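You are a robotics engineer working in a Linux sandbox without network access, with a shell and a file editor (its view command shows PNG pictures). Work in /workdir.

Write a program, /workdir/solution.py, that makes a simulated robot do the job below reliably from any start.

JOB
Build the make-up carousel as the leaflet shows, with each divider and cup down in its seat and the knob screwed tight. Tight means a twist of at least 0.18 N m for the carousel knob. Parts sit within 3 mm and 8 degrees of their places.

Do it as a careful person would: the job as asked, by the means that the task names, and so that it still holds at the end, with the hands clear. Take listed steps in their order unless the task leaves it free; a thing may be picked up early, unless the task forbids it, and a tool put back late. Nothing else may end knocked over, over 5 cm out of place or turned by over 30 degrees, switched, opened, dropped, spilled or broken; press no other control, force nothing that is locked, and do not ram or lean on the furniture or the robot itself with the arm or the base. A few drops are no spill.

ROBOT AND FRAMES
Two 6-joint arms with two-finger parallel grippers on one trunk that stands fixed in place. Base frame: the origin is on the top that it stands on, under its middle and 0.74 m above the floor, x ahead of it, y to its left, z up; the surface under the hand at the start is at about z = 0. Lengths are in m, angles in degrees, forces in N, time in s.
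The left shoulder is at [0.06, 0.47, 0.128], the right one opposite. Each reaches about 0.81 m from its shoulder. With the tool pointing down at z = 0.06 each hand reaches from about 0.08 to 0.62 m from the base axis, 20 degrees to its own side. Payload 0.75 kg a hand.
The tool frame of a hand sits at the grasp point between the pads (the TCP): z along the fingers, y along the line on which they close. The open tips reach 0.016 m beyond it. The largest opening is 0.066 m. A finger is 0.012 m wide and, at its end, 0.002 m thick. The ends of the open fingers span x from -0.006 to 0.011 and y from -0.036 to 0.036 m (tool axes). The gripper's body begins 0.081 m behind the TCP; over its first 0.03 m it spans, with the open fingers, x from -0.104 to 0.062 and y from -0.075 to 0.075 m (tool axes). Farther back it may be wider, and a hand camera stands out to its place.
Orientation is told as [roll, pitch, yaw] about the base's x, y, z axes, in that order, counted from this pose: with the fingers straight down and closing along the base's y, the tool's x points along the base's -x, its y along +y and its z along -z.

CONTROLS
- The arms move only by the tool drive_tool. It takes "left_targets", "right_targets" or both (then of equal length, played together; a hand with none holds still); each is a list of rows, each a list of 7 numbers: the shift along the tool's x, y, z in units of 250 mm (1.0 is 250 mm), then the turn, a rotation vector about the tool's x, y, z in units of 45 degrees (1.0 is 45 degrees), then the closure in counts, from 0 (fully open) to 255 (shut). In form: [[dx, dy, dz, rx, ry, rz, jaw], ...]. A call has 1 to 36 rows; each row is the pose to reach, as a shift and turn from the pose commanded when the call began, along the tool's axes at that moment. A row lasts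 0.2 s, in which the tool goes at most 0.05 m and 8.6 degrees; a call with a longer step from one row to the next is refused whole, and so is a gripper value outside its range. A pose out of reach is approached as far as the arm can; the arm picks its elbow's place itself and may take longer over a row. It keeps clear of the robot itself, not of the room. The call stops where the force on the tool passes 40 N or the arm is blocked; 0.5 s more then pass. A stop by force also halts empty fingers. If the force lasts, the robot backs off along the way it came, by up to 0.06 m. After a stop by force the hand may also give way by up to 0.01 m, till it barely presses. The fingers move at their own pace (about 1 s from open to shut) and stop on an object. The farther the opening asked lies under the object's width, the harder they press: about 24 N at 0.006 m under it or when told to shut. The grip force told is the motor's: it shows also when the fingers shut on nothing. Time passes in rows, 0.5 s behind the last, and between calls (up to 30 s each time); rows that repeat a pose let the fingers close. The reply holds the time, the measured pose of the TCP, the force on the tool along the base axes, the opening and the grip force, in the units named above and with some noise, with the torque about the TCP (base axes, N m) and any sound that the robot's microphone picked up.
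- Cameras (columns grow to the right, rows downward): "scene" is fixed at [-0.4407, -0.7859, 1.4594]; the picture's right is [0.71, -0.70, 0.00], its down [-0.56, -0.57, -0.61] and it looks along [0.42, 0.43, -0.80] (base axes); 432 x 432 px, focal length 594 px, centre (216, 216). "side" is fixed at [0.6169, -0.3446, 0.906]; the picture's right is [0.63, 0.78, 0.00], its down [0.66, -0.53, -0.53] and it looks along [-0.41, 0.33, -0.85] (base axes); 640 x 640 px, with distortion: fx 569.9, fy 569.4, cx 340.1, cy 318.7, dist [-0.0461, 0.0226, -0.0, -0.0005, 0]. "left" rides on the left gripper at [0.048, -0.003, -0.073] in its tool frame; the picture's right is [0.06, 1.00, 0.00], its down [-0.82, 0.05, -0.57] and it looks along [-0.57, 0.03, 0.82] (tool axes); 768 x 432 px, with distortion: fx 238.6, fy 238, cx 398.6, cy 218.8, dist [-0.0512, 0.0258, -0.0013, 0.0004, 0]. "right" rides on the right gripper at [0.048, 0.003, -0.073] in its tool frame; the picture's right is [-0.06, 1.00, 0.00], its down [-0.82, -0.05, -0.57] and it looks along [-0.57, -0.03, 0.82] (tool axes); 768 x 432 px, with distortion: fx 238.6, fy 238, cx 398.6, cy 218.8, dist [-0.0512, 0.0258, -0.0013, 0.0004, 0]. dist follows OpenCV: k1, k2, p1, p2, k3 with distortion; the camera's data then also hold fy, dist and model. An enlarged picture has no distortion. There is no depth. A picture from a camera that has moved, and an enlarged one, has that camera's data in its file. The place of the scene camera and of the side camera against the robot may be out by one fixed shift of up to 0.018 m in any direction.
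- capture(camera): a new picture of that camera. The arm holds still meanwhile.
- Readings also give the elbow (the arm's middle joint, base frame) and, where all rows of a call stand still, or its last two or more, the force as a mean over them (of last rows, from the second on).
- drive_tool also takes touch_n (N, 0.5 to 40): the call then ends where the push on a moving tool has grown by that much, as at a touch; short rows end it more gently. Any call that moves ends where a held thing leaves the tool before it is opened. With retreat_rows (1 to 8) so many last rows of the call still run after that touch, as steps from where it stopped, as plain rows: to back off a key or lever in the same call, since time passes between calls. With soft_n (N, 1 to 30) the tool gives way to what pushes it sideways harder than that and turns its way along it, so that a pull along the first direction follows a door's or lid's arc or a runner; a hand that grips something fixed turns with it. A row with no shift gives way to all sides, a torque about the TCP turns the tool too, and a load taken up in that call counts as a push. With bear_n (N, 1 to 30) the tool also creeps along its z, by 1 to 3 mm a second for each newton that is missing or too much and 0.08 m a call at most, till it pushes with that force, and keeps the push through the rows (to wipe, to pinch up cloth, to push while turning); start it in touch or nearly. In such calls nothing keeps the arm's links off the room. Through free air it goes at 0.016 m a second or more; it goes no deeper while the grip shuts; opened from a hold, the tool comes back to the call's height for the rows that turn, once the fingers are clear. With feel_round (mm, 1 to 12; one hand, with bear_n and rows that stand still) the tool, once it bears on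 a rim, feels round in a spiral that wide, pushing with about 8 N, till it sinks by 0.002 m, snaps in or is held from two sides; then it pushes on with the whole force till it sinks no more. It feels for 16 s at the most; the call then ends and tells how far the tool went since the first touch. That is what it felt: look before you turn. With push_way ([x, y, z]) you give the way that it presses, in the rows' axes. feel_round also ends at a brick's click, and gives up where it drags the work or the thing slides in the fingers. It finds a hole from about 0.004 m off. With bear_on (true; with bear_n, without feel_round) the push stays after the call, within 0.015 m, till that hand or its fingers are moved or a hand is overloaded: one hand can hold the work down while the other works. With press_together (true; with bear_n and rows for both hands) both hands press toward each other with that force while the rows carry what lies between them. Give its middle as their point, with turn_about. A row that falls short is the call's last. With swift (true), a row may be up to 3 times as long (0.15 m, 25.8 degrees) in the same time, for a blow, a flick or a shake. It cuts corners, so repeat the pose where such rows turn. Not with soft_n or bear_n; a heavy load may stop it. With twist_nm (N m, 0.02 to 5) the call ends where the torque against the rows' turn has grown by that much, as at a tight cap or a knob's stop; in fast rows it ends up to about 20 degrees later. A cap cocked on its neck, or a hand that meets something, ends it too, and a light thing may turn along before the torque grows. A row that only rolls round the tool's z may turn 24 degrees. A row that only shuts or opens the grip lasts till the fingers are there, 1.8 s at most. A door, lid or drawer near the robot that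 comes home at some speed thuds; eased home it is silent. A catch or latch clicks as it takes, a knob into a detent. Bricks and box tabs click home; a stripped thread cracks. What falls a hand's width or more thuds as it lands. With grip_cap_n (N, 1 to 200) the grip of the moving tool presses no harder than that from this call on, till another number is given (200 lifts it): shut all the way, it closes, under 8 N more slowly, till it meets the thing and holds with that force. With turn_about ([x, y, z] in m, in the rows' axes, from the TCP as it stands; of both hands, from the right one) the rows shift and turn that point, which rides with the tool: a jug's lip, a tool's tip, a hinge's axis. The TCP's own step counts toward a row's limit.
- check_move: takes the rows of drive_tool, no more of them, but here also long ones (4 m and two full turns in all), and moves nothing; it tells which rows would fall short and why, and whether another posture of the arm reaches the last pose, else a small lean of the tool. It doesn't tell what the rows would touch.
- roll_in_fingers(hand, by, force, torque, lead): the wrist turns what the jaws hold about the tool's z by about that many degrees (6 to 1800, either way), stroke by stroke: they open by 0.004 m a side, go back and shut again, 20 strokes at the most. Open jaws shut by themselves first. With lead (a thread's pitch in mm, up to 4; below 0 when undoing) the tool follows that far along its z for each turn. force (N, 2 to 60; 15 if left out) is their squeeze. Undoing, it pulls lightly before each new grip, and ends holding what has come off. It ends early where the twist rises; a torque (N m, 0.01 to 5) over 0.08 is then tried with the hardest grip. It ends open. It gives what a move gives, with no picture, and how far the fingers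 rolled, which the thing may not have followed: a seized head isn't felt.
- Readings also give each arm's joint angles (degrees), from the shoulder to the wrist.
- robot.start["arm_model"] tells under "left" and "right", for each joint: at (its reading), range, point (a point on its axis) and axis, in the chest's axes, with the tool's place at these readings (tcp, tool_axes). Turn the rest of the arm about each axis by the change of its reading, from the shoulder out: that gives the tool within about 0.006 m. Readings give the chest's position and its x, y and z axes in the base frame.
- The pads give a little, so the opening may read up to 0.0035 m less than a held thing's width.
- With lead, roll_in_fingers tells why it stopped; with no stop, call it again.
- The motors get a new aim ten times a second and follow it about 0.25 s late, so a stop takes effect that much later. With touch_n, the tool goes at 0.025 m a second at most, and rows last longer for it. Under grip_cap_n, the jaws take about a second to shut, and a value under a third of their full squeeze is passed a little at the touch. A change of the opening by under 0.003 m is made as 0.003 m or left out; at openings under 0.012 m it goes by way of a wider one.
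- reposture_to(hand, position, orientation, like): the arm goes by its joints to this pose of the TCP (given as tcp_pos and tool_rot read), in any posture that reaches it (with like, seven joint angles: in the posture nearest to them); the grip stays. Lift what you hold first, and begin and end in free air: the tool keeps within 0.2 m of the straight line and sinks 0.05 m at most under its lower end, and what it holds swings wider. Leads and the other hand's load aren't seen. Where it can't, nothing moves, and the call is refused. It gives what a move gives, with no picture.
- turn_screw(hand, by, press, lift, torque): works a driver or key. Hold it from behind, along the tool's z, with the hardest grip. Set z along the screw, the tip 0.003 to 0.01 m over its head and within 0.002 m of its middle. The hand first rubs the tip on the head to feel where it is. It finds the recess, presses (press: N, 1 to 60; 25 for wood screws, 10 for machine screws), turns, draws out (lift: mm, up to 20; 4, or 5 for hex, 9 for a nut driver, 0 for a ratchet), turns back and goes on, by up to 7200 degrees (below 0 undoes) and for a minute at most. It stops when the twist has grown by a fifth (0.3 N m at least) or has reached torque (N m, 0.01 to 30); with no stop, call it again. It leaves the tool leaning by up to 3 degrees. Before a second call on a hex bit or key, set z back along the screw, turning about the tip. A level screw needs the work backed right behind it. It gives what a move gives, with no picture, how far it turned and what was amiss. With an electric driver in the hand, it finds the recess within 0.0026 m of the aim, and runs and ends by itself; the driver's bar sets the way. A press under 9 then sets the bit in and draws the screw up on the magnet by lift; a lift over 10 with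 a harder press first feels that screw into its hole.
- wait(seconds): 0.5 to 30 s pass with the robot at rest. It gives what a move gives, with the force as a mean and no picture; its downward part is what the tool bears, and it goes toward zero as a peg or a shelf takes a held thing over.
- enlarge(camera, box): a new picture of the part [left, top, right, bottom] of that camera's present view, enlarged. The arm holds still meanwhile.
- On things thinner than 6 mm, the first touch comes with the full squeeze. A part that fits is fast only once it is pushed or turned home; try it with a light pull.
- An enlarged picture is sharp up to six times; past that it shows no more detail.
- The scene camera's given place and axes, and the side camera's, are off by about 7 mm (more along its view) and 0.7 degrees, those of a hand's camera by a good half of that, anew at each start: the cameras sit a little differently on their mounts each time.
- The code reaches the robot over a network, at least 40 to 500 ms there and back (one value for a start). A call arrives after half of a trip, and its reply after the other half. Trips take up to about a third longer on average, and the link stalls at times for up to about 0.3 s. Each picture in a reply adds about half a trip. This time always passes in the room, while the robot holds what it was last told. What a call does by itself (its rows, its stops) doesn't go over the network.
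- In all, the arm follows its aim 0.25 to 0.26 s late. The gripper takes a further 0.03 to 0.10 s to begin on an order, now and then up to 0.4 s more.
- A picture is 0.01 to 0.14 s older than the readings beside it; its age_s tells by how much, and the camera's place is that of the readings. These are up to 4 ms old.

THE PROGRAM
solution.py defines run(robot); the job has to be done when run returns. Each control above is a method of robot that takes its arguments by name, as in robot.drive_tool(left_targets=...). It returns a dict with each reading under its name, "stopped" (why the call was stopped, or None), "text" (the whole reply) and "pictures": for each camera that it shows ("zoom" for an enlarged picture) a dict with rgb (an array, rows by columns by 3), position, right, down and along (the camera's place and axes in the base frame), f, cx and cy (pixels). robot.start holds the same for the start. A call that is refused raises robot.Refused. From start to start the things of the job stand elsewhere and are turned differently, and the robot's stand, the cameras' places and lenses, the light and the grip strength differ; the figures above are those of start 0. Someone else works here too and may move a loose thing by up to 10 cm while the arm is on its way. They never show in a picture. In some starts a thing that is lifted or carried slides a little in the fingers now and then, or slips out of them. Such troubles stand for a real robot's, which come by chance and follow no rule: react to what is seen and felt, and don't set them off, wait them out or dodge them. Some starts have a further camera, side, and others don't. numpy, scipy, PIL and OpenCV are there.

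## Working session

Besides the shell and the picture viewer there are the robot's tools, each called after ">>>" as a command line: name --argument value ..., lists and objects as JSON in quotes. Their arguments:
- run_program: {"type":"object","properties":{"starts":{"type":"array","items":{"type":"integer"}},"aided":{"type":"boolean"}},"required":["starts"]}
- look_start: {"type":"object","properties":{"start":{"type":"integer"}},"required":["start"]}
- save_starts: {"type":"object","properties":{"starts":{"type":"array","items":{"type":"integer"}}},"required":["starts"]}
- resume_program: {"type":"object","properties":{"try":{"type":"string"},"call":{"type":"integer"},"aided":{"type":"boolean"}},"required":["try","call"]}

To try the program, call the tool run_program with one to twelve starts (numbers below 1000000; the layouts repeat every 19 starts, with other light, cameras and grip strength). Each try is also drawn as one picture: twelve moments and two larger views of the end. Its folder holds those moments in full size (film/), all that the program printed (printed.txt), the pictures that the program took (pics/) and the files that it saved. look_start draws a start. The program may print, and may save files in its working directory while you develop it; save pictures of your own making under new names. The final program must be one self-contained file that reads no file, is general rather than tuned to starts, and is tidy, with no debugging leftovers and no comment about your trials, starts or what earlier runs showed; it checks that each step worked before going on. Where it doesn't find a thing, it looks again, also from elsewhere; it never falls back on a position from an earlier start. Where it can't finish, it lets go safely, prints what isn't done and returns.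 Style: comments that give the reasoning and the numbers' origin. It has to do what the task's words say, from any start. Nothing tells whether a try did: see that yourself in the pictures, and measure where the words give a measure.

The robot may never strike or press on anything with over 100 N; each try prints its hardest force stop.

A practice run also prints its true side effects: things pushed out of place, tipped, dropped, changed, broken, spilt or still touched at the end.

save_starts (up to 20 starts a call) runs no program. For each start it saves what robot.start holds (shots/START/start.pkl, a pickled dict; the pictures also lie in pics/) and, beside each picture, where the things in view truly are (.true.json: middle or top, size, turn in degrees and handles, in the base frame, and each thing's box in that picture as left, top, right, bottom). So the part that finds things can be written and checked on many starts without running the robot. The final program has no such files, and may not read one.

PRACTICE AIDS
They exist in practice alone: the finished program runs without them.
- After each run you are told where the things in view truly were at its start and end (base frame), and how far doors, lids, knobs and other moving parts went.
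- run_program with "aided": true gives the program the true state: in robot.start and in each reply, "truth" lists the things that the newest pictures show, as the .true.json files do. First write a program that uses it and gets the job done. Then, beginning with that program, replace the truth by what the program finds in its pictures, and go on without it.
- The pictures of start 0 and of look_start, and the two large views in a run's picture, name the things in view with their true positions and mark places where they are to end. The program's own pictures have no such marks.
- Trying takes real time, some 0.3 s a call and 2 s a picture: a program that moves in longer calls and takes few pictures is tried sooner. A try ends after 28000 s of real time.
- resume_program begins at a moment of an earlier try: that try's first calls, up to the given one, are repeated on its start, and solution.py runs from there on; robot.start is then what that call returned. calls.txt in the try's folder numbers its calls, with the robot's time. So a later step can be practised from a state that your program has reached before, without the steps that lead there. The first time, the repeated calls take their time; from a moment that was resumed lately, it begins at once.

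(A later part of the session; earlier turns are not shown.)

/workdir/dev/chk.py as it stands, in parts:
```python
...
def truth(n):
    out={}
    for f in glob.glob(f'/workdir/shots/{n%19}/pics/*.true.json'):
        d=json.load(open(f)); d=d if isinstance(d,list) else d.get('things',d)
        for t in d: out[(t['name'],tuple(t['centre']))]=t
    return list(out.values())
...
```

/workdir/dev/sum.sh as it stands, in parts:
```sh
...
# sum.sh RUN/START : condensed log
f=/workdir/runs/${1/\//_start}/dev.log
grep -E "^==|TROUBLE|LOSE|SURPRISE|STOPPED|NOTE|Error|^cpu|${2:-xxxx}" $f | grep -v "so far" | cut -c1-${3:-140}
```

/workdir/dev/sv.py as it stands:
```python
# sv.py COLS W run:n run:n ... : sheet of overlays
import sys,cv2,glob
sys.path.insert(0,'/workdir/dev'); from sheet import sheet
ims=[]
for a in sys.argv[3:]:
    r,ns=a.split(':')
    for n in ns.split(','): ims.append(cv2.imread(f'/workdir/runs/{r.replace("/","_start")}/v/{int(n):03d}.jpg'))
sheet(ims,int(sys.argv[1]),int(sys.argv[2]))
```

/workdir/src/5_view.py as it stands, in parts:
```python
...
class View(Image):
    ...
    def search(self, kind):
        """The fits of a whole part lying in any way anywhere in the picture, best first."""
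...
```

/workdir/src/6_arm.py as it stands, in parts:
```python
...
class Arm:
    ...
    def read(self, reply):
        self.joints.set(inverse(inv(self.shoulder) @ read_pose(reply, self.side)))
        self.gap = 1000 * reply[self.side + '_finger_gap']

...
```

```bash
cd /workdir; cat > dev/seg.sh <<'E'
#!/bin/bash
# seg.sh RUN/START FROMCALL TOCALL [width]: the log between two calls, merged with the truth
python3 - "$@" <<'P'
import sys,re
d='/workdir/runs/'+sys.argv[1].replace('/','_start'); a,b=int(sys.argv[2]),int(sys.argv[3]); w=int(sys.argv[4]) if len(sys.argv)>4 else 170
T={}
for l in open(d+'/truth.txt'): T.setdefault(int(l.split()[0]),[]).append(re.sub('carousel |brush | tray|glide ','',l.strip()))
c=0
for l in open(d+'/dev.log'):
    m=re.search(r'(?:call|move|jaw) (\d+)',l)
    if m: c=int(m[1])
    if a<=c<=b:
        l=re.sub(r' sd \[.*','',l.rstrip()); l=re.sub(r'(\d\.\d)\d+',r'\1',l); l=re.sub(r'\s+',' ',l).replace('[ ','[').replace(' ]',']')
        if 'search' in l or 'so far' in l: continue
        print(l[:w])
        if m:
            for k in [k for k in T if a<=k<=c]: print('     T',' | '.join(x.split(' ',1)[1] for x in T.pop(k)))
P
E
chmod +x dev/seg.sh; grep -n "== insert divider" runs/030_start48/dev.log | head -5; grep -A3 "== insert divider" runs/030_start48/dev.log | grep -oE "move [0-9]+" | head -12 | xargs; dev/seg.sh 030/48 550 600
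```

```text
478:== insert divider in hand [ 1.24 -0.78 -0.75 -0.04 -0.55  0.36]
597:== insert divider in hand [ 0.37 -0.87 -1.29  0.09 -0.34  0.47]
719:== insert divider in hand [ 0.64 -0.98 -0.58 -0.07  0.18  0.46]
843:== insert divider in hand [-0.93 -0.99 -1.1  -0.07  0.25  0.42]
978:== insert divider in hand [-1.33 -1.11 -0.45  0.33  0.57  0.86]
move 287 move 288 move 373 move 375 move 460 move 462 move 546 move 548 move 625 move 703 move 765 move 890
-- view 130 right f=539 call 550 cpu 71
 match turntable 0.8 n=585 d [-0. 0.1 -0.0 -0.0 0.0 0.0]
 match divider 0.8 n=53 d [0.3 0.1 -0.6 -0.0 0.0 -0.1]
 CHECK [[np.True_, np.True_], [np.True_, np.True_]] miss [-2.1 1.6 45.2 0.1 -1.1 -0.3]
 move 551 left n=1 at [329.2 24.7 127.4] err [-1.1 -0.6 -1.4] F [1.6, -1.4, 3.1] gap 2.7 miss [-0.7 1.2 41.4 0.2 -0.7 -0.3]
     T divider [324, 26, 98] tilt 1 yaw -91.0
 move 552 left n=1 at [330.8 25.6 120.7] err [0.4 -0.0 -4.5] F [2.7, -4.8, 2.8] gap 2.7 miss [-0.0 -0.3 34.7 0.2 -0.4 -0.2]
     T divider [325, 26, 92] tilt 1 yaw -91.0
 move 553 left n=1 at [330.3 26.1 118.] err [0.0 0.2 -3.5] F [3.9, -5.2, 2.4] gap 2.7 miss [0.4 0.1 32.0 0.2 -0.4 -0.1]
     T divider [325, 27, 90] tilt 1 yaw -90.0
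 move 554 left n=1 at [330. 26.4 116.7] err [-0.2 0.2 -1.2] F [1.8, -4.0, 1.2] gap 2.7 miss [0.7 0.5 30.7 0.3 -0.5 -0.1]
     T divider [325, 27, 88] tilt 1 yaw -90.0
-- view 131 left f=243 call 555 cpu 71
 match turntable 0.8 n=348 d [-0.4 -0.0 -0.1 -0.0 -0.0 -0.]
 match divider 0.7 n=53 d [0.1 -0.2 0.0 -0.0 0.0 -0.1]
-- view 132 right f=543 call 556 cpu 71
 match turntable 0.8 n=579 d [0.2 0.0 0.0 0. 0.0 0.0]
 match divider 0.8 n=47 d [-0.0 0.1 0.2 -0.0 -0.0 0.0]
 CHECK [[np.True_, np.True_], [np.True_, np.True_]] miss [-0.7 0.3 30.6 0.3 -0.5 -0.1]
 move 557 left n=1 at [330. 26.3 111.5] err [-0.2 0.0 -3.0] F [5.0, -7.1, 2.1] gap 2.7 miss [0.2 0.4 25.6 0.1 -0.1 -0.1]
     T turntable [324, -19, 98] tilt 0 yaw 179.0 | divider [325, 27, 83] tilt 0 yaw -90.0 | sleeve [325, -19, 72] tilt 0 yaw -91.0
 move 558 left n=1 at [330.3 26.1 111.3] err [-0.0 -0.0 0.1] F [4.0, -6.5, 3.2] gap 2.7 miss [-0. 0.1 25.4 0.1 -0.0 -0.2]
     T turntable [325, -20, 98] tilt 0 yaw 179.0 | divider [372, -20, 57] tilt 0 yaw 180.0 | sleeve [325, -20, 72] tilt 0 yaw -91.0
 move 559 left n=1 at [330.6 26.7 110.6] err [0.3 0.5 2.9] F [4.4, -4.7, 7.3] gap 2.7 miss [0.3 -0.3 24.8 -0.0 0.2 -0.3]
     T divider [325, 27, 82] tilt 0 yaw -91.0 | divider [372, -21, 57] tilt 0 yaw 180.0
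 move 560 left n=1 at [331.2 26.8 110.4] err [0.9 0.5 6.1] F [1.9, -1.6, 10.7] gap 2.7 miss [0.0 -1.2 24.5 -0.3 0.5 -0.1]
     T ring [324, -20, 20] tilt 0 yaw -117.0 | turntable [324, -20, 98] tilt 0 yaw 177.0 | divider [326, 27, 82] tilt 0 yaw -91.0 | divider [372, -22, 57] tilt 0 yaw 178.0 | divider [322, -68, 57] tilt 0 yaw 88.0 | divider [277, -18, 57] tilt 0 yaw -2.0 | sleeve [325, -20, 72] tilt 0 yaw -93.0
 move 561 left n=1 at [332.5 27.3 105.9] err [2.2 1.1 5.5] F [0.8, 0.9, 3.3] gap 2.7 miss [0.5 -2.8 20.0 -0.5 0.5 0.2]
     T ring [324, -20, 21] tilt 0 yaw -118.0 | turntable [324, -20, 98] tilt 0 yaw 176.0 | divider [327, 27, 77] tilt 1 yaw -90.0 | divider [372, -23, 57] tilt 0 yaw 177.0 | divider [321, -68, 57] tilt 0 yaw 87.0 | divider [277, -17, 57] tilt 0 yaw -3.0 | sleeve [325, -20, 72] tilt 0 yaw -94.0
 move 562 left n=1 at [332.5 27. 103.1] err [2.2 0.8 2.7] F [1.5, 0.0, 3.0] gap 2.7 miss [0.1 -2.9 17.2 -0.6 0.6 0.4]
     T divider [327, 27, 75] tilt 1 yaw -90.0
 move 563 left n=1 at [330. 26.7 99.5] err [-0.2 0.5 -0.7] F [-0.9, 3.8, 0.8] gap 2.7 miss [0.3 0.2 13.7 -0.0 0.2 0.3]
     T divider [325, 27, 71] tilt 0 yaw -90.0
 move 564 left n=1 at [328.1 26.4 96.9] err [-2.1 0.2 -1.5] F [-4.1, 6.5, 0.9] gap 2.7 miss [0.3 2.3 11.0 0.1 -0.1 0.0]
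     T divider [323, 27, 68] tilt 0 yaw -90.0
 move 565 left n=1 at [328.2 26.3 96.9] err [-2.0 0.1 0.3] F [-5.9, 9.4, 0.4] gap 2.7 miss [0.2 2.2 11.0 0.1 -0.1 -0.0]
 move 566 left n=1 at [328.6 26.2 96.8] err [-1.6 0.0 2.1] F [-6.2, 11.1, 4.0] gap 2.7 miss [0.1 1.8 10.9 0.1 -0.1 -0.3]
     T divider [323, 27, 68] tilt 0 yaw -91.0 | divider [372, -24, 57] tilt 0 yaw 177.0 | divider [277, -17, 57] tilt 0 yaw -4.0
 move 567 left n=1 at [328.8 26.3 96.7] err [-1.4 0.1 3.9] F [-6.3, 8.8, 8.6] gap 2.7 miss [0.2 1.6 10.8 0.1 -0.1 -0.4]
     T divider [321, -68, 57] tilt 0 yaw 86.0
-- view 133 left f=245 call 568 cpu 72
 match turntable 0.7 n=284 d [-0.8 -0.0 0.0 0.1 0.1 -1.4]
 match divider 0.7 n=55 d [-0.1 -0.3 -0.0 -0.4 -0.2 -0.1]
-- view 134 right f=544 call 569 cpu 72
     T divider [324, 27, 68] tilt 1 yaw -91.0 | divider [372, -24, 57] tilt 0 yaw 176.0
 match turntable 0.8 n=494 d [-0.5 0.0 -0.1 -0.1 0.0 -2.1]
 SURPRISE turntable
 match divider 0.7 n=39 d [0.2 0.1 -0.1 -0.0 0.0 -0.2]
 CHECK [[np.True_, np.True_], [np.True_, np.True_]] miss [-0.0 4.3 10.9 0.3 -0.1 3.0]
 move 570 left n=2 at [336.5 26. 108.8] err [3.0 1.0 0.0] F [-5.1, 8.9, -1.7] gap 2.7 miss [1.3 -3.0 23.0 -0.0 -0.0 0.1]
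     T turntable [324, -20, 98] tilt 0 yaw 174.0 | divider [331, 26, 80] tilt 0 yaw -94.0 | divider [372, -25, 57] tilt 0 yaw 175.0 | divider [319, -68, 57] tilt 0 yaw 85.0 | divider [277, -15, 57] tilt 0 yaw -6.0 | sleeve [325, -20, 72] tilt 0 yaw -96.0
-- view 135 left f=244 call 571 cpu 72
 match turntable 0.8 n=302 d [0.1 -0.0 0.0 0.0 0.0 -1.9]
 match divider 0.7 n=56 d [-0.0 -0.2 -0.0 -0.2 -0.2 0.1]
-- view 136 right f=544 call 572 cpu 72
 match turntable 0.8 n=569 d [-0.1 0.1 0.0 -0.0 -0.0 -0.]
 match divider 0.7 n=33 d [0.0 0.2 0.0 0.0 0.0 -0.1]
 CHECK [[np.True_, np.True_], [np.True_, np.True_]] miss [-0.2 -1.8 22.9 0.0 0.0 2.1]
 move 573 left n=1 at [336.6 25.5 105.7] err [2.6 0.7 -0.3] F [-3.1, 5.8, 1.0] gap 2.7 miss [1.0 -1.3 20. 0.1 -0.0 1.8]
     T divider [331, 26, 77] tilt 0 yaw -94.0
 move 574 left n=1 at [337. 25.7 105.1] err [2.5 1.0 1.7] F [1.4, -0.2, 3.0] gap 2.7 miss [1.2 -1.8 19.4 0.0 0.0 0.6]
     T divider [332, 26, 77] tilt 0 yaw -95.0 | divider [319, -68, 57] tilt 0 yaw 84.0
 move 575 left n=1 at [337.7 25.5 101.6] err [2.5 0.9 0.9] F [0.2, 0.8, 2.7] gap 2.7 miss [1.1 -2.7 15.9 -0.2 0.0 0.4]
     T divider [332, 26, 73] tilt 1 yaw -95.0 | divider [371, -25, 57] tilt 0 yaw 175.0
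 move 576 left n=1 at [337.4 25.5 98.7] err [2.2 0.9 -1.5] F [-1.5, 4.7, 1.8] gap 2.7 miss [1.3 -2.2 12.9 -0.0 -0.1 0.0]
     T divider [332, 26, 70] tilt 1 yaw -96.0
 move 577 left n=1 at [337.3 25.5 98.6] err [2.1 0.9 -1.6] F [-1.3, 5.1, 0.7] gap 2.7 miss [1.3 -2.1 12.8 -0.0 -0.1 0.0]
 move 578 left n=1 at [336.9 25.5 98.5] err [1.8 0.9 -1.7] F [-2.6, 6.3, 0.0] gap 2.7 miss [1.3 -1.7 12.7 0.0 -0.2 0.1]
     T divider [331, 26, 70] tilt 1 yaw -95.0
 move 579 left n=1 at [336.8 25.5 98.4] err [1.7 0.9 -1.8] F [-0.8, 3.6, -0.3] gap 2.7 miss [1.3 -1.6 12.6 0.0 -0.2 0.1]
 move 580 left n=1 at [336.8 25.4 98.3] err [1.6 0.8 -1.9] F [0.3, 3.0, 0.1] gap 2.7 miss [1.1 -1.4 12.5 0.1 -0.1 0.0]
     T turntable [324, -21, 98] tilt 0 yaw 174.0 | divider [331, 26, 70] tilt 1 yaw -96.0 | divider [277, -16, 57] tilt 0 yaw -5.0
 move 581 left n=1 at [336.6 25.5 98.2] err [1.4 0.9 -2.0] F [1.5, 2.2, 0.5] gap 2.7 miss [1.2 -1.1 12.4 0.2 -0.1 0.0]
     T turntable [324, -21, 98] tilt 0 yaw 175.0 | divider [372, -25, 57] tilt 0 yaw 176.0 | divider [320, -68, 57] tilt 0 yaw 86.0 | sleeve [325, -20, 72] tilt 0 yaw -95.0
 move 582 left n=1 at [335.9 25.7 96.7] err [0.7 1.1 -1.6] F [4.6, -0.8, 1.9] gap 2.7 miss [1.3 -0.4 10.9 0.2 -0.1 0.2]
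     T divider [330, 26, 68] tilt 1 yaw -95.0 | divider [277, -16, 57] tilt 0 yaw -4.0
 move 583 left n=1 at [335.8 25.7 96.6] err [0.6 1.1 0.1] F [3.4, -0.2, 2.1] gap 2.7 miss [1.3 -0.3 10.8 0.2 -0.1 0.2]
 move 584 left n=1 at [336. 25.7 96.3] err [0.8 1.1 1.7] F [4.0, -0.3, 5.6] gap 2.7 miss [1.3 -0.6 10.5 0.1 -0.1 0.1]
     T turntable [324, -20, 98] tilt 0 yaw 175.0
 move 585 left n=1 at [336.4 25.8 95.4] err [1.3 1.2 2.8] F [3.2, 0.7, 9.8] gap 2.7 miss [1.3 -1.2 9.7 -0.1 0.0 -0.0]
     T ring [324, -20, 20] tilt 0 yaw -118.0 | divider [331, 26, 67] tilt 0 yaw -96.0
-- view 137 left f=247 call 586 cpu 73
 match turntable 0.8 n=245 d [0.0 -0.0 -0. 0.0 0.0 0.1]
 match divider 0.7 n=65 d [-0.3 -0.5 0.0 -0.3 -0.0 -0.3]
-- view 138 right f=546 call 587 cpu 73
     T divider [371, -26, 57] tilt 0 yaw 175.0 | divider [277, -16, 57] tilt 0 yaw -6.0
 match turntable 0.8 n=520 d [-0.3 0.1 0.0 -0.0 0.0 -0.1]
 match divider 0.7 n=31 d [0.2 -0.0 -0.2 -0.2 -0.1 -0.0]
 CHECK [[np.True_, np.True_], [np.True_, np.True_]] miss [-0.0 -1.5 9.6 0.1 0.2 -0.4]
 move 588 left n=2 at [330.4 24.8 103.3] err [-4.6 0.5 -5.4] F [0.7, 2.3, -5.3] gap 2.7 miss [0.4 5.1 17.5 0.4 -0.4 -0.5]
     T divider [325, 26, 75] tilt 1 yaw -96.0
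-- view 139 left f=245 call 589 cpu 73
 match turntable 0.7 n=307 d [-0.2 -0.0 0.0 -0.0 -0.2 0.0]
 match divider 0.7 n=65 d [-0.2 -0.1 0.0 0.1 -0. -0.2]
-- view 140 right f=546 call 590 cpu 73
     T sleeve [325, -21, 72] tilt 0 yaw -96.0
 match turntable 0.8 n=515 d [0.0 0.1 0.2 0.0 -0.0 0.0]
 match divider 0.7 n=46 d [-0. 0.5 0.0 0.1 0.6 0.4]
 CHECK [[np.True_, np.True_], [np.True_, np.True_]] miss [-0.4 4.3 17.5 0.2 -0.7 -0.5]
 move 591 left n=1 at [330.8 24.1 104.] err [-4.1 -0.0 -0.7] F [2.5, 0.5, 0.3] gap 2.7 miss [0.0 4.1 18.1 0. -0.4 -0.7]
     T foot [324, -21, 26] tilt 0 yaw -90.0 | ring [324, -21, 21] tilt 0 yaw -118.0 | turntable [324, -22, 98] tilt 0 yaw 174.0 | divider [326, 25, 75] tilt 1 yaw -96.0 | divider [372, -27, 57] tilt 0 yaw 174.0 | divider [319, -69, 57] tilt 0 yaw 84.0 | divider [277, -17, 57] tilt 0 yaw -6.0 | sleeve [325, -22, 72] tilt 0 yaw -96.0
 move 592 left n=1 at [332.5 21.8 103.6] err [-2.5 -2.3 2.7] F [2.3, 0.7, 2.7] gap 2.7 miss [-2.9 1.8 17.8 -0.4 0.3 -0.5]
     T foot [325, -24, 26] tilt 0 yaw -90.0 | ring [325, -24, 21] tilt 0 yaw -118.0 | turntable [325, -25, 98] tilt 0 yaw 171.0 | divider [327, 22, 75] tilt 1 yaw -96.0 | divider [372, -32, 57] tilt 0 yaw 172.0 | divider [318, -72, 57] tilt 0 yaw 82.0 | divider [278, -18, 57] tilt 0 yaw -8.0 | sleeve [326, -25, 72] tilt 0 yaw -99.0
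 move 593 left n=1 at [333.3 22. 102.4] err [-1.6 -2.1 2.1] F [-0.8, 2.3, 2.3] gap 2.7 miss [-2.8 1.1 16.6 -0.3 0.5 -0.2]
     T divider [328, 22, 74] tilt 1 yaw -96.0 | divider [278, -17, 57] tilt 0 yaw -8.0
 move 594 left n=1 at [333.1 22. 102.3] err [-1.8 -2.1 2.0] F [-0.5, 2.5, 0.2] gap 2.7 miss [-2.9 1.4 16.5 -0.2 0.5 0.0]
     T divider [328, 22, 74] tilt 1 yaw -95.0 | divider [278, -17, 57] tilt 0 yaw -9.0
 move 595 left n=1 at [333. 22. 102.2] err [-1.9 -2.1 1.9] F [0.2, -0.1, 1.7] gap 2.7 miss [-2.9 1.5 16.4 -0.2 0.5 0.1]
 move 596 left n=1 at [332.5 22.4 100.1] err [-2.4 -1.6 -0.2] F [-4.1, 8.0, -2.1] gap 2.7 miss [-2.1 2.4 14.2 0.1 0.1 0.0]
     T divider [327, 23, 72] tilt 0 yaw -95.0
 move 597 left n=1 at [332.5 22.4 100.1] err [-2.4 -1.7 -0.1] F [-5.6, 8.3, -2.5] gap 2.7 miss [-2.0 2.4 14.3 0.1 0.0 0.0]
 move 598 left n=1 at [332.5 22.5 100.5] err [-2.4 -1.6 0.2] F [-5.7, 7.2, -1.8] gap 2.7 miss [-1.9 2.4 14.7 0.1 0.0 0.0]
 move 599 left n=1 at [334.5 23.2 99.3] err [-0.4 -0.9 0.9] F [-4.2, 6.6, -0.6] gap 2.7 miss [-0.9 0.5 13.5 0.1 -0.0 -0.4]
     T divider [329, 24, 71] tilt 1 yaw -96.0
 move 600 left n=1 at [336.1 22.4 98.8] err [1.1 -1.7 2.2] F [1.8, -2.5, 2.6] gap 2.7 miss [-1.9 -1.6 13.0 -0.3 0.3 -0.2]
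     T divider [331, 23, 70] tilt 1 yaw -95.0
```

```bash
cd /workdir; cat > dev/t28.py <<'E'
import re,glob,sys,numpy as np
# per descent through the rails' height: last miss above, and whether it got in
for f in sorted(sum((glob.glob(f'/workdir/runs/{r}_*/dev.log') for r in sys.argv[1:]),[])):
    log=open(f).read(); out=[]
    for seg in log.split('== insert divider')[1:]:
        seg=re.split(r'\n== |TROUBLE',seg)[0]; o=[]; prev=None; state='up'; hub=''
        for m in re.finditer(r'move (\d+) .*err \[(.*?)\] F (\[.*?\]) gap \S+ miss \[(.*?)\]',seg):
            v=np.array(m[4].split(),float); F=eval(m[3]); e=np.array(m[2].split(),float)
            if 22<v[2]<28 and (F[2]>7.5 or e[2]>4): hub='H'
            if state=='up' and v[2]<12: state='at'; first=v
            if state=='at':
                if v[2]<8: o.append(f'{hub}+({prev[0]:.1f},{prev[1]:.1f})' if prev[2]<12 else f'{hub}+({first[0]:.1f},{first[1]:.1f})'); state='in'; hub=''
                elif v[2]>14: o.append(f'{hub}-({first[0]:.1f},{first[1]:.1f})'); state='up'; hub=''
            elif state=='in' and v[2]>14: state='up'
            prev=v
        out.append(''.join(o) or hub)
    print(f.split('/')[3],' '.join(out)[:330])
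E
python3 dev/t28.py 028 030
```

```text
028_start30 +(-1.1,-1.3) -(0.4,0.1)-(0.3,-0.3)-(0.0,-0.0)-(0.2,0.2)
028_start31 +(-1.7,-1.4) +(-0.1,0.2) -(-1.1,0.1)+(-1.2,-0.2)+(-0.3,0.1)+(-0.1,-0.5)
028_start32 H+(-1.1,-0.2) +(-2.3,-1.0) +(0.3,-0.3) H+(0.7,-0.5)
028_start33 H+(1.2,0.8) +(0.5,-0.5) +(-0.9,-1.1) +(-0.5,0.4)
028_start34 +(-0.4,-0.6) +(-0.0,-1.0) +(-0.5,-0.1) +(0.5,0.4)
028_start35 +(0.1,-0.1) +(-0.2,-0.7) +(-1.5,-1.0) +(0.0,-0.2)
028_start36 +(-1.2,-0.9) H-(0.9,1.1)+(-0.2,0.0) +(0.5,0.3) H+(0.5,0.2)
028_start37 +(-0.7,0.5) +(-0.6,0.4) +(-0.7,0.5) +(-1.0,0.2)
028_start38 -(0.4,0.7)-(0.6,0.5)+(1.0,-0.2)
028_start39 +(0.1,0.5) -(1.1,0.6)+(-1.1,-1.1) +(-1.4,-1.1) +(-0.3,-1.9)
028_start45 +(-0.3,0.1) +(0.2,-1.0) +(-1.2,-2.1) -(-1.2,-3.7)+(-0.2,-0.2)
028_start48 +(-0.3,-0.5) +(0.2,0.3) +(-0.2,-0.3) +(-0.1,-0.2)
030_start30 +(-0.1,-0.5) +(0.2,-0.1) H+(0.1,-0.7) +(-0.1,-0.5)
030_start34 +(-0.5,0.1) +(-0.2,-0.2) +(-0.4,-0.0) +(-0.1,-0.9)
030_start35 H+(-0.0,0.2) +(0.1,-0.8) +(-0.1,-1.6) +(-0.2,-0.7)
030_start40 +(0.6,-0.3) +(-1.3,0.1) +(-1.1,-0.1)  +(2.4,-3.0)
030_start41 H +(6.8,2.3)+(-0.2,0.5) +(-0.6,0.2)+(-0.1,0.4)+(-0.5,-0.0)+(-0.8,-0.2) +(0.1,0.2)+(0.5,-1.4)+(0.3,-0.3) 
030_start42 +(0.4,-0.7) +(-1.0,0.0) +(-1.4,-1.5) +(-1.7,-2.9)
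030_start43 H-(-0.0,-1.6)-(0.3,2.6)-(-0.0,1.6)-(0.5,-0.1) +(-1.1,1.8) +(-0.4,0.0) -(-1.5,2.9)+(-0.5,0.5) +(-1.2,1.1)
030_start44 +(-0.3,0.1) -(0.6,1.7)+(0.3,0.5) H+(0.0,0.6) H-(1.1,0.1)+(0.1,1.2)
030_start45 +(0.2,-1.0) H+(-0.1,-2.5) +(0.7,-0.7) +(0.5,1.6) -(-0.2,-3.0)-(0.7,-0.6) -(10.0,-7.5)+(3.8,-2.8)+(-0.8,0.4) +(-0.9,-0.3)+(0.7,-1.4)+(0.1,-2.1) +(-0.3,-0.3)+(-0.6,0.1)+(-0.0,-0.8) +(-0.3,-0.7)+(-0.7,-1.1) +(-0.7,0.2)+(-2.4,-0.8)+(-1.3,0.1)
030_start47 +(0.6,-0.7) -(0.8,1.0)-(0.8,0.8)+(-1.9,0.8) +(-0.1,0.2)
030_start48 H+(1.0,-0.3) H+(1.3,-1.0) H+(0.1,0.7) H-(0.4,2.4)-(1.3,-0.5)-(-1.3,-1.3)-(1.3,-2.3) H-(1.7,-1.8)-(-0.1,0.1)-(0.7,0.1)-(0.3,-0.6) H -(9.7,-5.3)+(4.0,-1.1) +(-1.7,-0.9)+(-0.1,-0.7)+(-1.3,-1.1)+(1.1,-0.6) +(0.2,-0.7)-(2.1,-0.8)+(-2.0,-0.3) +(-2.8,-0.1)
030_start51 
```

```bash
cd /workdir; grep -nE "== (insert|fetch) divider|TROUBLE" -A1 runs/030_start41/dev.log | grep -oE "(move|jaw|call) [0-9]+" | xargs; dev/seg.sh 030/41 305 350 150 | grep -vE "^-- view|match"
```

```text
jaw 98 move 295 move 319 move 386 move 389 move 472 move 692
 move 305 left n=1 at [195.9 276.8 90.] err [0.8 -1.2 1.2] F [-0.5, -0.5, 4.7] gap 15.8
 move 306 left n=1 at [196.7 277.6 87.1] err [0.6 -0.5 0.8] F [0.1, -1.4, 3.0] gap 15.8
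 move 307 left n=1 at [198.2 278.1 84.2] err [1.1 -0.1 0.5] F [-0.7, -0.2, 3.6] gap 15.8
 move 308 left n=1 at [199.1 279.3 81.7] err [1.0 0.9 0.5] F [0.2, -0.1, 4.6] gap 15.8
 move 309 left n=1 at [199.5 278. 78.9] err [0.4 -0.3 0.2] F [0.3, -1.0, 4.1] gap 15.8
 move 310 left n=1 at [200.3 277.5 75.5] err [0.2 -0.8 -0.6] F [0.1, -1.6, 2.9] gap 15.8
 move 311 left n=1 at [200.5 278.3 73.9] err [-0.5 -0.1 0.2] F [-1.3, -1.4, 2.9] gap 15.8
 move 312 left n=1 at [200.9 278. 71.2] err [-1.1 -0.5 0.0] F [-1.1, -1.0, 4.6] gap 15.8
 move 314 left n=1 at [202.8 278.4 69.5] err [-0.1 -0.1 -0.7] F [0.0, -0.7, 2.7] gap 15.8
 jaw 315 left 0.0 -> 2.8 grip 33.4
     T divider [210, 282, 35] tilt 0 yaw 2.0
 move 316 left n=3 at [201.8 280.6 113.7] err [-1.1 1.9 -1.5] F [0.3, -0.4, -4.8] gap 2.8
     T divider [206, 382, 35] tilt 0 yaw 2.0 | divider [207, 332, 35] tilt 0 yaw 2.0 | divider [209, 284, 80] tilt 0 yaw 3.0 | divider [211, 232, 35] tilt 0 yaw 2.0
== insert divider in hand [-1.8 0.7 -0.8 0.2 0.4 -0.4]
 move 319 left n=59 at [257.6 87.5 131.6] err [-0.3 -0.8 -0.1] F [-0.3, 0.2, 4.2] gap 2.8 miss [-0.6 0.2 46.8 -0.1 -0.2 -0.2]
     T divider [224, 161, 117] tilt 7 yaw -57.0
     T divider [257, 82, 99] tilt 2 yaw -92.0
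 move 320 right n=21 at [205.9 -99.9 275.5] err [-0.4 0.3 -2.8] F [-1.3, -3.5, -2.1] gap 66.0
     T divider [257, 82, 97] tilt 2 yaw -92.0
 CHECK [[np.True_, np.True_], [np.True_, np.False_]] miss [-0.1 1.5 45.9 -0.1 -0.3 -0.2]
 move 323 left n=1 at [257.8 87.5 128.] err [-0.3 -0.7 0.0] F [0.1, -0.9, 2.8] gap 2.8 miss [-0.6 -0.1 43.2 -0.2 -0.2 -0.3]
     T divider [257, 82, 95] tilt 2 yaw -92.0
 move 324 left n=1 at [257.6 88.2 123.9] err [-0.3 -0.1 -0.3] F [0.7, -1.5, 3.2] gap 2.8 miss [-0.0 0.2 39.1 0.0 -0.1 -0.1]
     T divider [257, 82, 91] tilt 2 yaw -92.0
 move 325 left n=1 at [258. 87.7 120.] err [0.0 -0.6 -0.4] F [0.4, -0.8, 4.0] gap 2.8 miss [-0.5 -0.0 35.2 0.0 -0.1 -0.0]
     T divider [257, 82, 87] tilt 2 yaw -92.0
 move 326 left n=1 at [257.8 88.7 116.7] err [-0.0 0.2 -0.1] F [1.5, -0.9, 2.0] gap 2.8 miss [0.0 0.2 31.9 0.1 0.2 -0.2]
     T divider [257, 82, 84] tilt 2 yaw -92.0
     T divider [257, 82, 83] tilt 2 yaw -92.0
 CHECK [[np.True_, np.True_], [np.True_, np.True_]] miss [-0.9 1.0 32.9 0.3 0.8 -0.1]
 move 329 left n=1 at [259. 87.5 115.9] err [1.1 -0.8 2.5] F [0.6, 0.2, 7.5] gap 2.8 miss [-2.0 -1.5 31.9 -0.1 0.9 0.3]
     T divider [258, 81, 83] tilt 3 yaw -92.0 | sleeve [257, 37, 72] tilt 0 yaw -92.0
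 move 330 left n=1 at [259.8 87.4 115.3] err [1.9 -0.9 5.5] F [1.0, 2.9, 14.8] gap 2.8 miss [-2.3 -2.5 31.4 -0.3 1.2 0.0]
     T divider [259, 81, 82] tilt 3 yaw -92.0
 move 331 left n=1 at [262.1 92.1 109.3] err [4.4 3.4 10.8] F [-3.1, 13.3, 21.7] gap 3.1 miss [2.6 -5.1 25.4 -0.7 1.0 0.1]
     T divider [260, 84, 78] tilt 11 yaw -93.0 | sleeve [257, 37, 72] tilt 0 yaw -93.0
 move 332 left n=1 at [262.1 92.4 108.2] err [4.4 3.7 9.7] F [-3.1, 12.5, 20.2] gap 3.1 miss [2.9 -5.1 24.3 -0.8 1.0 0.1]
     T turntable [257, 37, 98] tilt 0 yaw -92.0 | divider [260, 84, 78] tilt 12 yaw -93.0 | sleeve [257, 37, 72] tilt 1 yaw -93.0
 move 333 left n=1 at [262.1 92.5 107.7] err [4.4 3.8 9.2] F [-2.6, 13.2, 20.1] gap 3.1 miss [3.1 -5.1 23.8 -0.8 0.9 0.1]
     T ring [257, 37, 20] tilt 0 yaw -107.0 | divider [261, 84, 78] tilt 12 yaw -93.0
 move 334 left n=1 at [262.3 92.6 107.2] err [4.6 3.9 8.7] F [-2.4, 12.5, 18.9] gap 3.1 miss [3.3 -5.2 23.3 -0.7 0.8 0.0]
     T turntable [257, 37, 98] tilt 0 yaw -93.0 | divider [261, 84, 77] tilt 13 yaw -93.0 | sleeve [257, 37, 72] tilt 1 yaw -94.0
 move 335 left n=1 at [262.4 92.8 106.8] err [4.7 4.1 8.3] F [-3.7, 12.9, 18.2] gap 2.8 miss [3.5 -5.3 22.9 -0.7 0.8 0.0]
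 move 336 left n=1 at [262.5 93.3 106.2] err [4.8 4.6 7.6] F [-1.4, 12.8, 18.3] gap 2.8 miss [4.1 -5.4 22.2 -0.7 0.7 0.1]
     T ring [257, 37, 20] tilt 0 yaw -108.0 | divider [261, 84, 77] tilt 14 yaw -93.0 | sleeve [257, 36, 72] tilt 1 yaw -94.0
 move 337 left n=1 at [263.2 93.9 105.1] err [5.5 5.2 8.4] F [-3.1, 14.1, 19.0] gap 3.1 miss [4.8 -6.0 21.1 -0.6 0.6 0.1]
     T divider [262, 84, 76] tilt 15 yaw -93.0
     T foot [257, 37, 26] tilt 0 yaw -93.0 | divider [262, 84, 76] tilt 16 yaw -93.0 | sleeve [258, 36, 73] tilt 1 yaw -94.0
     T foot [258, 34, 26] tilt 0 yaw -93.0 | ring [258, 33, 20] tilt 0 yaw -109.0 | turntable [258, 33, 98] tilt 0 yaw -94.0 | divider [262, 82, 74] tilt 19 yaw -93.0 | sleeve [258, 32, 73] tilt 1 yaw -95.0
 SURPRISE turntable
 CHECK [[np.True_, np.True_], [np.True_, np.False_]] miss [9.4 -1.8 21.5 -1.1 0.3 2.1]
 move 340 left n=1 at [265.2 91.7 102.2] err [3.8 7.6 -4.5] F [-3.9, 10.2, -1.0] gap 2.8 miss [8.5 -3.2 18.3 0.1 -0.6 0.5]
     T foot [258, 33, 26] tilt 0 yaw -93.0 | ring [258, 33, 21] tilt 0 yaw -109.0 | turntable [258, 33, 98] tilt 0 yaw -95.0 | divider [263, 81, 74] tilt 19 yaw -93.0 | sleeve [258, 32, 73] tilt 0 yaw -96.0
     T turntable [258, 32, 98] tilt 0 yaw -95.0
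 CHECK [[np.True_, np.True_], [np.True_, np.False_]] miss [8.8 -0.8 18.0 0.5 -0.3 1.6]
 move 343 left n=1 at [266.5 90.4 101.9] err [4.7 6.7 -0.9] F [-4.0, 12.6, 5.6] gap 2.8 miss [7.8 -3.4 17.7 0.1 -0.3 0.9]
     T foot [258, 32, 26] tilt 0 yaw -93.0 | ring [258, 32, 21] tilt 0 yaw -109.0 | turntable [258, 32, 98] tilt 0 yaw -96.0 | divider [265, 80, 74] tilt 19 yaw -94.0 | sleeve [258, 31, 72] tilt 0 yaw -97.0
 move 344 left n=1 at [267.2 87.8 101.4] err [4.9 4.5 2.2] F [-2.6, 10.8, 5.9] gap 2.8 miss [5.0 -4.8 17.2 -0.2 -0.1 0.4]
     T foot [258, 30, 26] tilt 0 yaw -94.0 | ring [258, 29, 20] tilt 0 yaw -109.0 | turntable [258, 29, 98] tilt 0 yaw -97.0 | divider [266, 78, 73] tilt 20 yaw -95.0 | sleeve [258, 28, 72] tilt 0 yaw -98.0
 move 345 left n=1 at [267.8 86.2 100.8] err [5.5 2.8 2.1] F [-2.0, 16.5, 11.6] gap 2.8 miss [3.3 -5.7 16.6 -0.4 0.0 0.4]
     T foot [258, 28, 26] tilt 0 yaw -94.0 | ring [258, 28, 20] tilt 0 yaw -110.0 | turntable [258, 27, 98] tilt 0 yaw -98.0 | divider [266, 76, 73] tilt 20 yaw -95.0 | sleeve [259, 27, 72] tilt 0 yaw -98.0
 move 346 left n=1 at [267.8 86. 100.8] err [5.5 2.6 2.1] F [-1.1, 14.9, 11.6] gap 2.8 miss [3.1 -5.7 16.6 -0.4 0.0 0.4]
     T sleeve [259, 27, 72] tilt 1 yaw -98.0
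 move 347 left n=1 at [267.9 85.9 100.8] err [5.6 2.5 2.1] F [-1.8, 15.2, 11.9] gap 2.8 miss [3.0 -5.8 16.6 -0.4 0.0 0.4]
     T ring [258, 27, 20] tilt 0 yaw -110.0 | sleeve [258, 26, 72] tilt 1 yaw -98.0
 move 348 left n=1 at [268. 85.7 100.8] err [5.7 2.3 2.1] F [-1.0, 14.2, 10.2] gap 2.8 miss [2.8 -5.9 16.6 -0.4 0.0 0.4]
     T divider [266, 75, 73] tilt 20 yaw -95.0 | sleeve [258, 26, 72] tilt 1 yaw -99.0
 move 349 left n=1 at [267.6 85.7 100.8] err [5.3 2.3 2.1] F [-1.9, 14.8, 11.0] gap 2.8 miss [2.7 -5.5 16.6 -0.4 0.0 0.5]
 move 350 left n=1 at [267.7 85.6 100.7] err [5.3 2.2 2.0] F [-0.8, 13.9, 10.6] gap 2.8 miss [2.5 -5.6 16.5 -0.4 0.1 0.5]
     T foot [258, 27, 26] tilt 0 yaw -94.0
```

```bash
cd /workdir; dev/seg.sh 030/41 316 328 120 | grep -E "view|match" | head -24; n=$(grep -E "^-- view .* call 32[12] " runs/030_start41/dev.log | awk '{print $3}' | xargs | tr ' ' ','); m=$(grep -E "^-- view .* call 32[78] " runs/030_start41/dev.log | awk '{print $3}' | xargs | tr ' ' ','); rm -f pics/o.png; python3 dev/sv.py 2 768 030/41:$n,$m
```

```text
-- view 77 left f=457 call 317 cpu 58
 match divider 0.7 n=57 d [0.8 0.3 -0.3 -0.3 0.4 0.3]
-- view 78 left f=282 call 321 cpu 59
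 match turntable 0.8 n=582 d [0.1 -0.3 -0.0 0.0 0.0 0.0]
 match divider 0.7 n=59 d [0.1 0.0 -0.1 0.1 0.1 -0.1]
-- view 79 right f=543 call 322 cpu 59
 match turntable 0.8 n=783 d [0.0 0.1 0.1 -0.0 -0.0 -0.0]
 match divider 0.5 n=49 d [0.8 0.9 0.2 -0.2 -0.4 0.3]
-- view 80 left f=264 call 327 cpu 59
 match turntable 0.8 n=556 d [-0.0 0.2 -0.1 0.0 -0.0 0.]
 match divider 0.7 n=59 d [0.0 0.0 -0.0 0.0 0.0 -0.0]
-- view 81 right f=543 call 328 cpu 59
 match turntable 0.8 n=775 d [0.1 0.0 -0.1 -0.0 -0.0 -0.0]
 match divider 0.5 n=40 d [0.5 0.9 0.6 -0.3 -0.6 0.0]
```

View /workdir/pics/o.png

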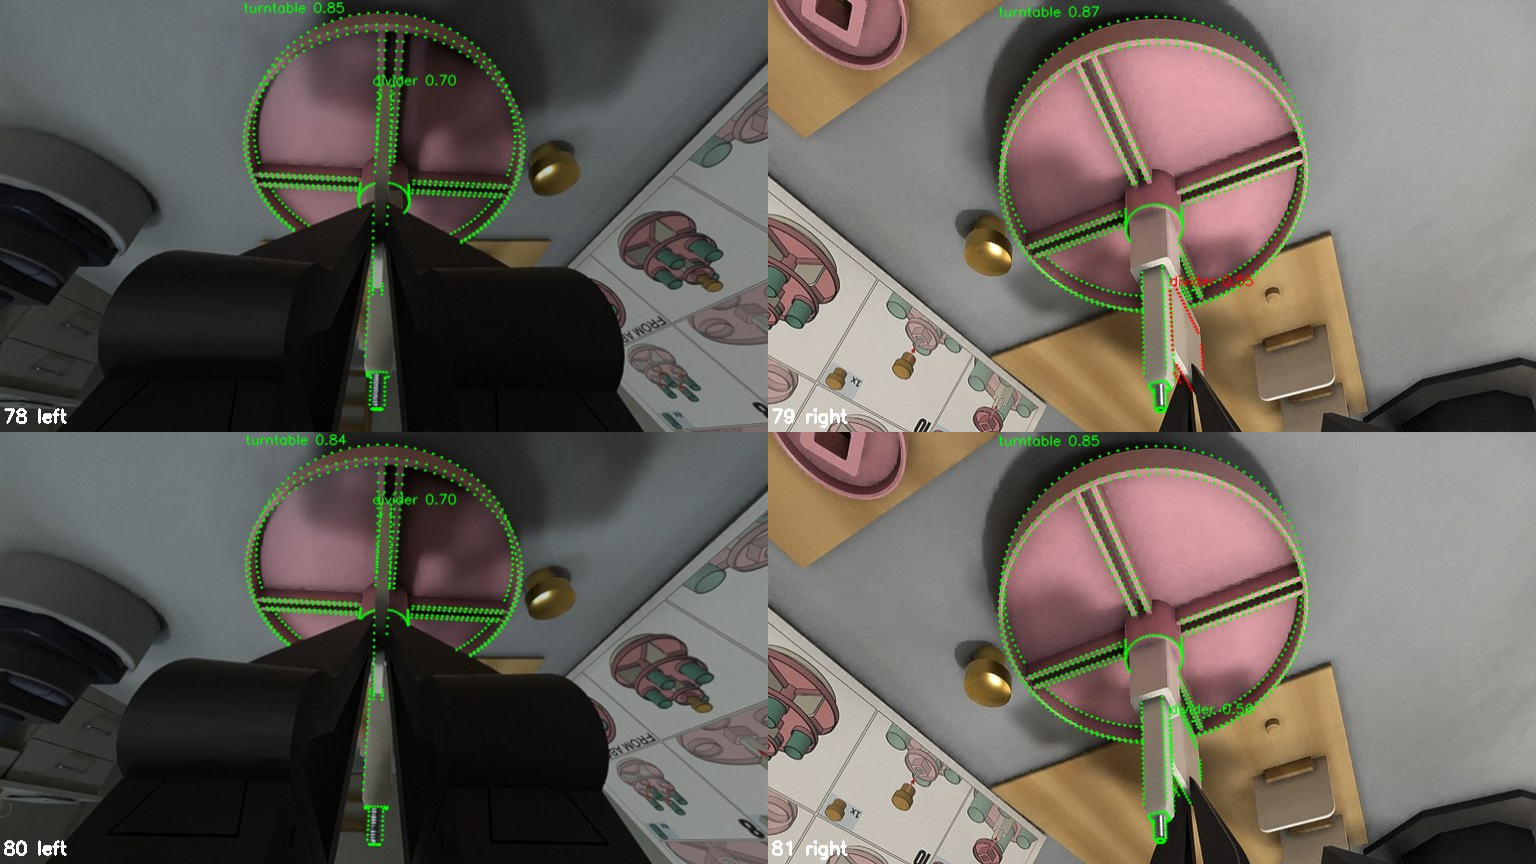

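```bash
cd /workdir; dev/seg.sh 030/47 508 520 150 | tail -22; dev/seg.sh 030/51 148 157 170 | tail -22;  n=$(grep -B12 "LOSE turntable" runs/030_start47/dev.log | grep "^-- view" | tail -1 | awk '{print $3}'); m=$(grep "^-- view" runs/030_start51/dev.log | tail -1 | awk '{print $3}'); rm -f pics/o.png; python3 dev/sv.py 2 768 030/47:$n 030/51:$m
```

```text
 T, moves = self.parent.locate()
 ~~~~~~~~~~~~~~~~~~^^
 File "solution.py", line 467, in locate
 moves[:, self.slots] = adjoint(T)
 ~~~~~~~^^^
 File "solution.py", line 53, in adjoint
 x, y, z = T[:3, 3]
 ~^^^^^^^
TypeError: 'NoneType' object is not subscriptable

left off [0.5 0.1 -0.4 -1.3 -0.4 -1.2] mount [3.1 -0.6 8.6 0.1 0.1 -0.2]
right off [-0.6 0.1 -0.1 2.7 -0.7 -2.5] mount [-3.0 -1.4 -6.4 -0.3 -0.0 -0.]
PART foot
PART turntable
PART cup tray [410.7 -254.7 16.0] lean 0.0 yaw 90
PART cup [185.7 -345.8 26.3] lean 17.5 yaw -120
PART cup [196.8 -72.1 28.3] lean 0.2 yaw 2
PART cup [238.2 -174.2 28.6] lean 0.3 yaw -0
PART cup [304.6 -251.1 28.7] lean 0.3 yaw -1
PART dish [446.5 12.3 7.5] lean 0.0 yaw 77
PART knob [485.3 -84.1 20.5] lean 0.2 yaw 0
PART divider [219.9 320.8 35.2] lean 0.3 yaw 3
 moves[:, self.slots] = adjoint(T)
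 ~~~~~~~^^^
 File "solution.py", line 53, in adjoint
 x, y, z = T[:3, 3]
 ~^^^^^^^
TypeError: 'NoneType' object is not subscriptable

left off [0.2 -0.3 -0.0 -0.6 -0.7 0.5] mount [1.5 2.9 3.0 0.4 -0.5 -0.3]
right off [0.9 0.0 -0.1 -3.4 -1.7 -4.6] mount [-1.5 1.5 5.0 -0.4 -0.2 -0.2]
PART foot
PART turntable
PART cup tray [415.8 -312.0 15.9] lean 0.0 yaw -0
PART cup [269.6 -302.6 28.0] lean 0.4 yaw 1
PART cup [153.2 -307.2 22.1] lean 0.2 yaw -1
PART cup [192.9 -111.4 24.7] lean 14.7 yaw 59
PART cup [237.7 -225.5 28.5] lean 0.3 yaw -1
PART dish [446.2 -144.8 13.6] lean 0.2 yaw 89
PART knob [370.3 -139.5 20.7] lean 0.5 yaw 0
PART divider [249.7 171.1 34.4] lean 0.1 yaw -0
PART divider [249.9 221.1 34.5] lean 0.4 yaw -0
PART divider [248.9 321.5 39.4] lean 1.4 yaw 0
PART divider [249.7 271.5 33.1] lean 1.2 yaw -0
```

View /workdir/pics/o.png

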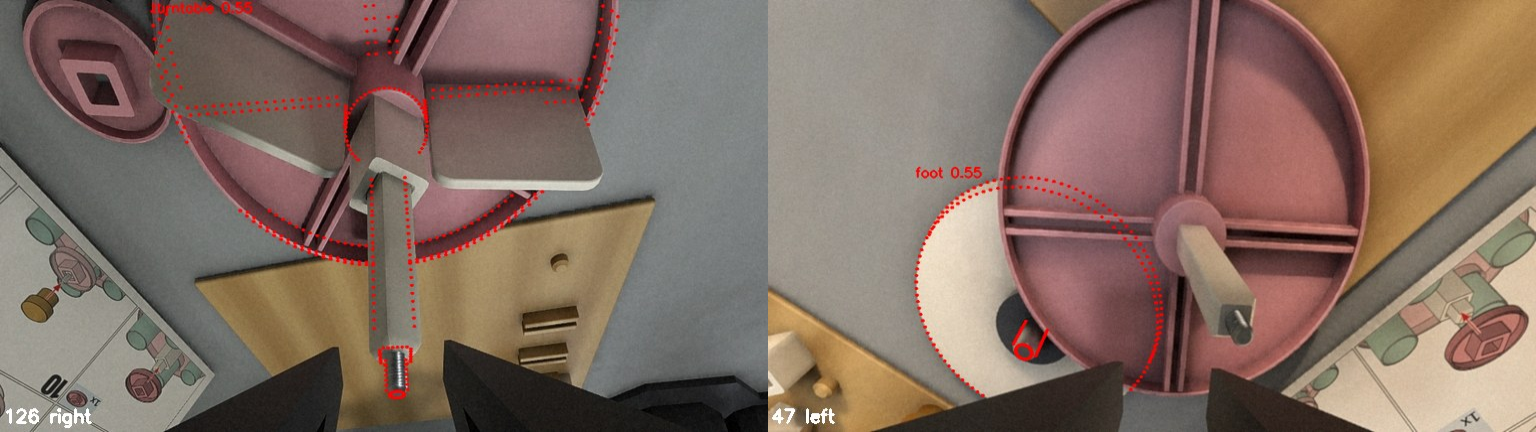

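```bash
cd /workdir; dev/seg.sh 030/47 498 513 130 | grep -vE "^ +(File|T,|~|x, y|moves|return|self|Type)" | sed 's/| divider.*//' | head -42; grep -E "^1(4[89]|5[0-3]) turntable" runs/030_start51/truth.txt; grep -E "move 15[0-3]" runs/030_start51/dev.log | cut -c1-120
```

```text
-- view 121 right f=539 call 498 cpu 64
 match turntable 0.5 n=568 d [-0.5 -0.6 0.0 -0.1 -0.2 0.0]
 match turntable 0.5 n=564 d [-0.5 -0.6 0.1 -0.1 -0.2 2.4]
 match turntable 0.5 n=561 d [0.0 -0.0 0.0 -0.0 -0. 1.]
 match divider 0.7 n=60 d [-0. 0.0 -0.0 -0.0 0.3 0.0]
 CHECK [[np.True_, np.True_], [np.True_, np.True_]] miss [0.2 0.5 5.1 -0.0 -0.4 -0.4]
 move 499 left n=1 at [271.4 39.2 89.] err [-0.9 0.8 -1.6] F [0.3, -3.1, 3.8] gap 2.7 miss [1.0 -0.9 2.3 -0.2 0.0 0.1]
     T ring [323, 26, 21] tilt 0 yaw -113.0 | turntable [323, 26, 98] tilt 0 yaw 52.0 
 move 500 left n=1 at [271.8 38.8 88.9] err [-0.5 0.3 -0.4] F [0.2, -1.4, 3.1] gap 2.7 miss [0.4 -0.4 2.2 -0.1 0.1 0.0]
 move 501 left n=1 at [272.1 37.6 86.7] err [-0.1 -0.7 -1.2] F [0.5, -2.3, 3.1] gap 2.7 miss [0.0 1. 0.1 0.2 0. 0.1]
     T divider [276, 34, 57] tilt 1 yaw -11.0
 move 502 left n=1 at [272.1 37.3 86.3] err [-0.1 -1.0 -0.2] F [0.8, -2.8, 4.3] gap 2.7 miss [-0.0 1.3 -0.2 0.2 0.0 -0.3]
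     T turntable [323, 26, 98] tilt 1 yaw 52.0 
 move 503 left n=1 at [271.9 37. 86.2] err [-0.3 -1.3 0.9] F [0.1, -2.6, 4.7] gap 2.7 miss [0.0 1.6 -0.3 0.2 0.0 -0.2]
     T divider [362, -1, 58] tilt 6 yaw 142.0 
 move 504 left n=1 at [271.8 37.1 86.] err [-0.4 -1.3 2.0] F [0.4, -6.4, 8.5] gap 2.7 miss [-0.0 1.6 -0.5 0.2 0.2 -0.2]
     T turntable [322, 26, 98] tilt 1 yaw 52.0
-- view 122 left f=241 call 505 cpu 64
 match turntable 0.6 n=342 d [-0.0 0.4 0.2 0.9 0.3 1.4]
 match turntable 0.6 n=340 d [-0.1 0.5 0.5 1.2 0.4 1.4]
 match turntable 0.6 n=340 d [0. -0.0 -0. -0.0 -0. 0.]
 match divider 0.7 n=60 d [-0.1 0.1 -0.0 0.0 -0.0 0.2]
-- view 123 right f=539 call 506 cpu 65
     T ring [323, 26, 21] tilt 1 yaw -113.0
 match turntable 0.5 n=579 d [-0.1 -0.2 0.0 0.3 -0.2 0.2]
 match turntable 0.5 n=571 d [-0.1 -0.2 0.1 0.3 -0.3 2.4]
 match turntable 0.5 n=576 d [0.0 0. 0.0 -0.0 0. 2.7]
 match divider 0.8 n=57 d [0. -0.0 -0.1 0.0 0.1 0.0]
 CHECK [[np.True_, np.True_], [np.True_, np.True_]] miss [0.4 0.6 0.3 0.3 -0.6 -1.6]
 jaw 507 left 16.0 -> 15.9 grip 0.1
     T divider [276, 34, 57] tilt 0 yaw -11.0 | sleeve [324, 26, 72] tilt 0 yaw -128.0
 move 508 left n=4 at [258.1 44.3 120.9] err [1.5 2.9 -5.0] F [0.2, -0.8, -5.2] gap 15.9
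-- view 124 left f=269 call 509 cpu 65
 match turntable 0.5 n=500 d [-0.0 -0.1 -0.2 -0.6 -0.1 3.2]
 match turntable 0.5 n=500 d [-0.1 -0.2 -0.2 -0.7 -0.1 2.0]
 match turntable 0.5 n=500 d [0.0 0.0 -0.0 0.0 0. 1.2]
 match divider 0.7 n=84 d [-0.3 2.9 0.0 -0.3 -1.4 -3.2]
-- view 125 right f=538 call 510 cpu 66
 match turntable 0.5 n=619 d [0.0 -0.0 -0.0 -0.4 -0.0 -0.1]
 match turntable 0.5 n=609 d [0.0 -0.0 -0.0 -0.4 -0.0 -0.6]
 match turntable 0.5 n=609 d [0.0 -0.0 0.0 -0. -0. 0.0]
 match divider 0.8 n=77 d [0.5 -0.2 -0.1 0.0 1.6 0.1]
150 turntable tray [396, 217, 120] tilt 1 yaw -90.0
152 turntable tray [403, 72, 89] tilt 7 yaw -142.0
   move 150 left n=4 at [400.3 212.8 172.2] err [-0.3   1.27 -5.09] F [0.2, -0.9, -5.3] gap 11.3 
   move 152 left n=41 at [409.5  41.5 199. ] err [25.09 69.68  3.4 ] F [2.9, -4.3, 2.5] gap 0.0 miss [21.25 77.16 49.5  
```

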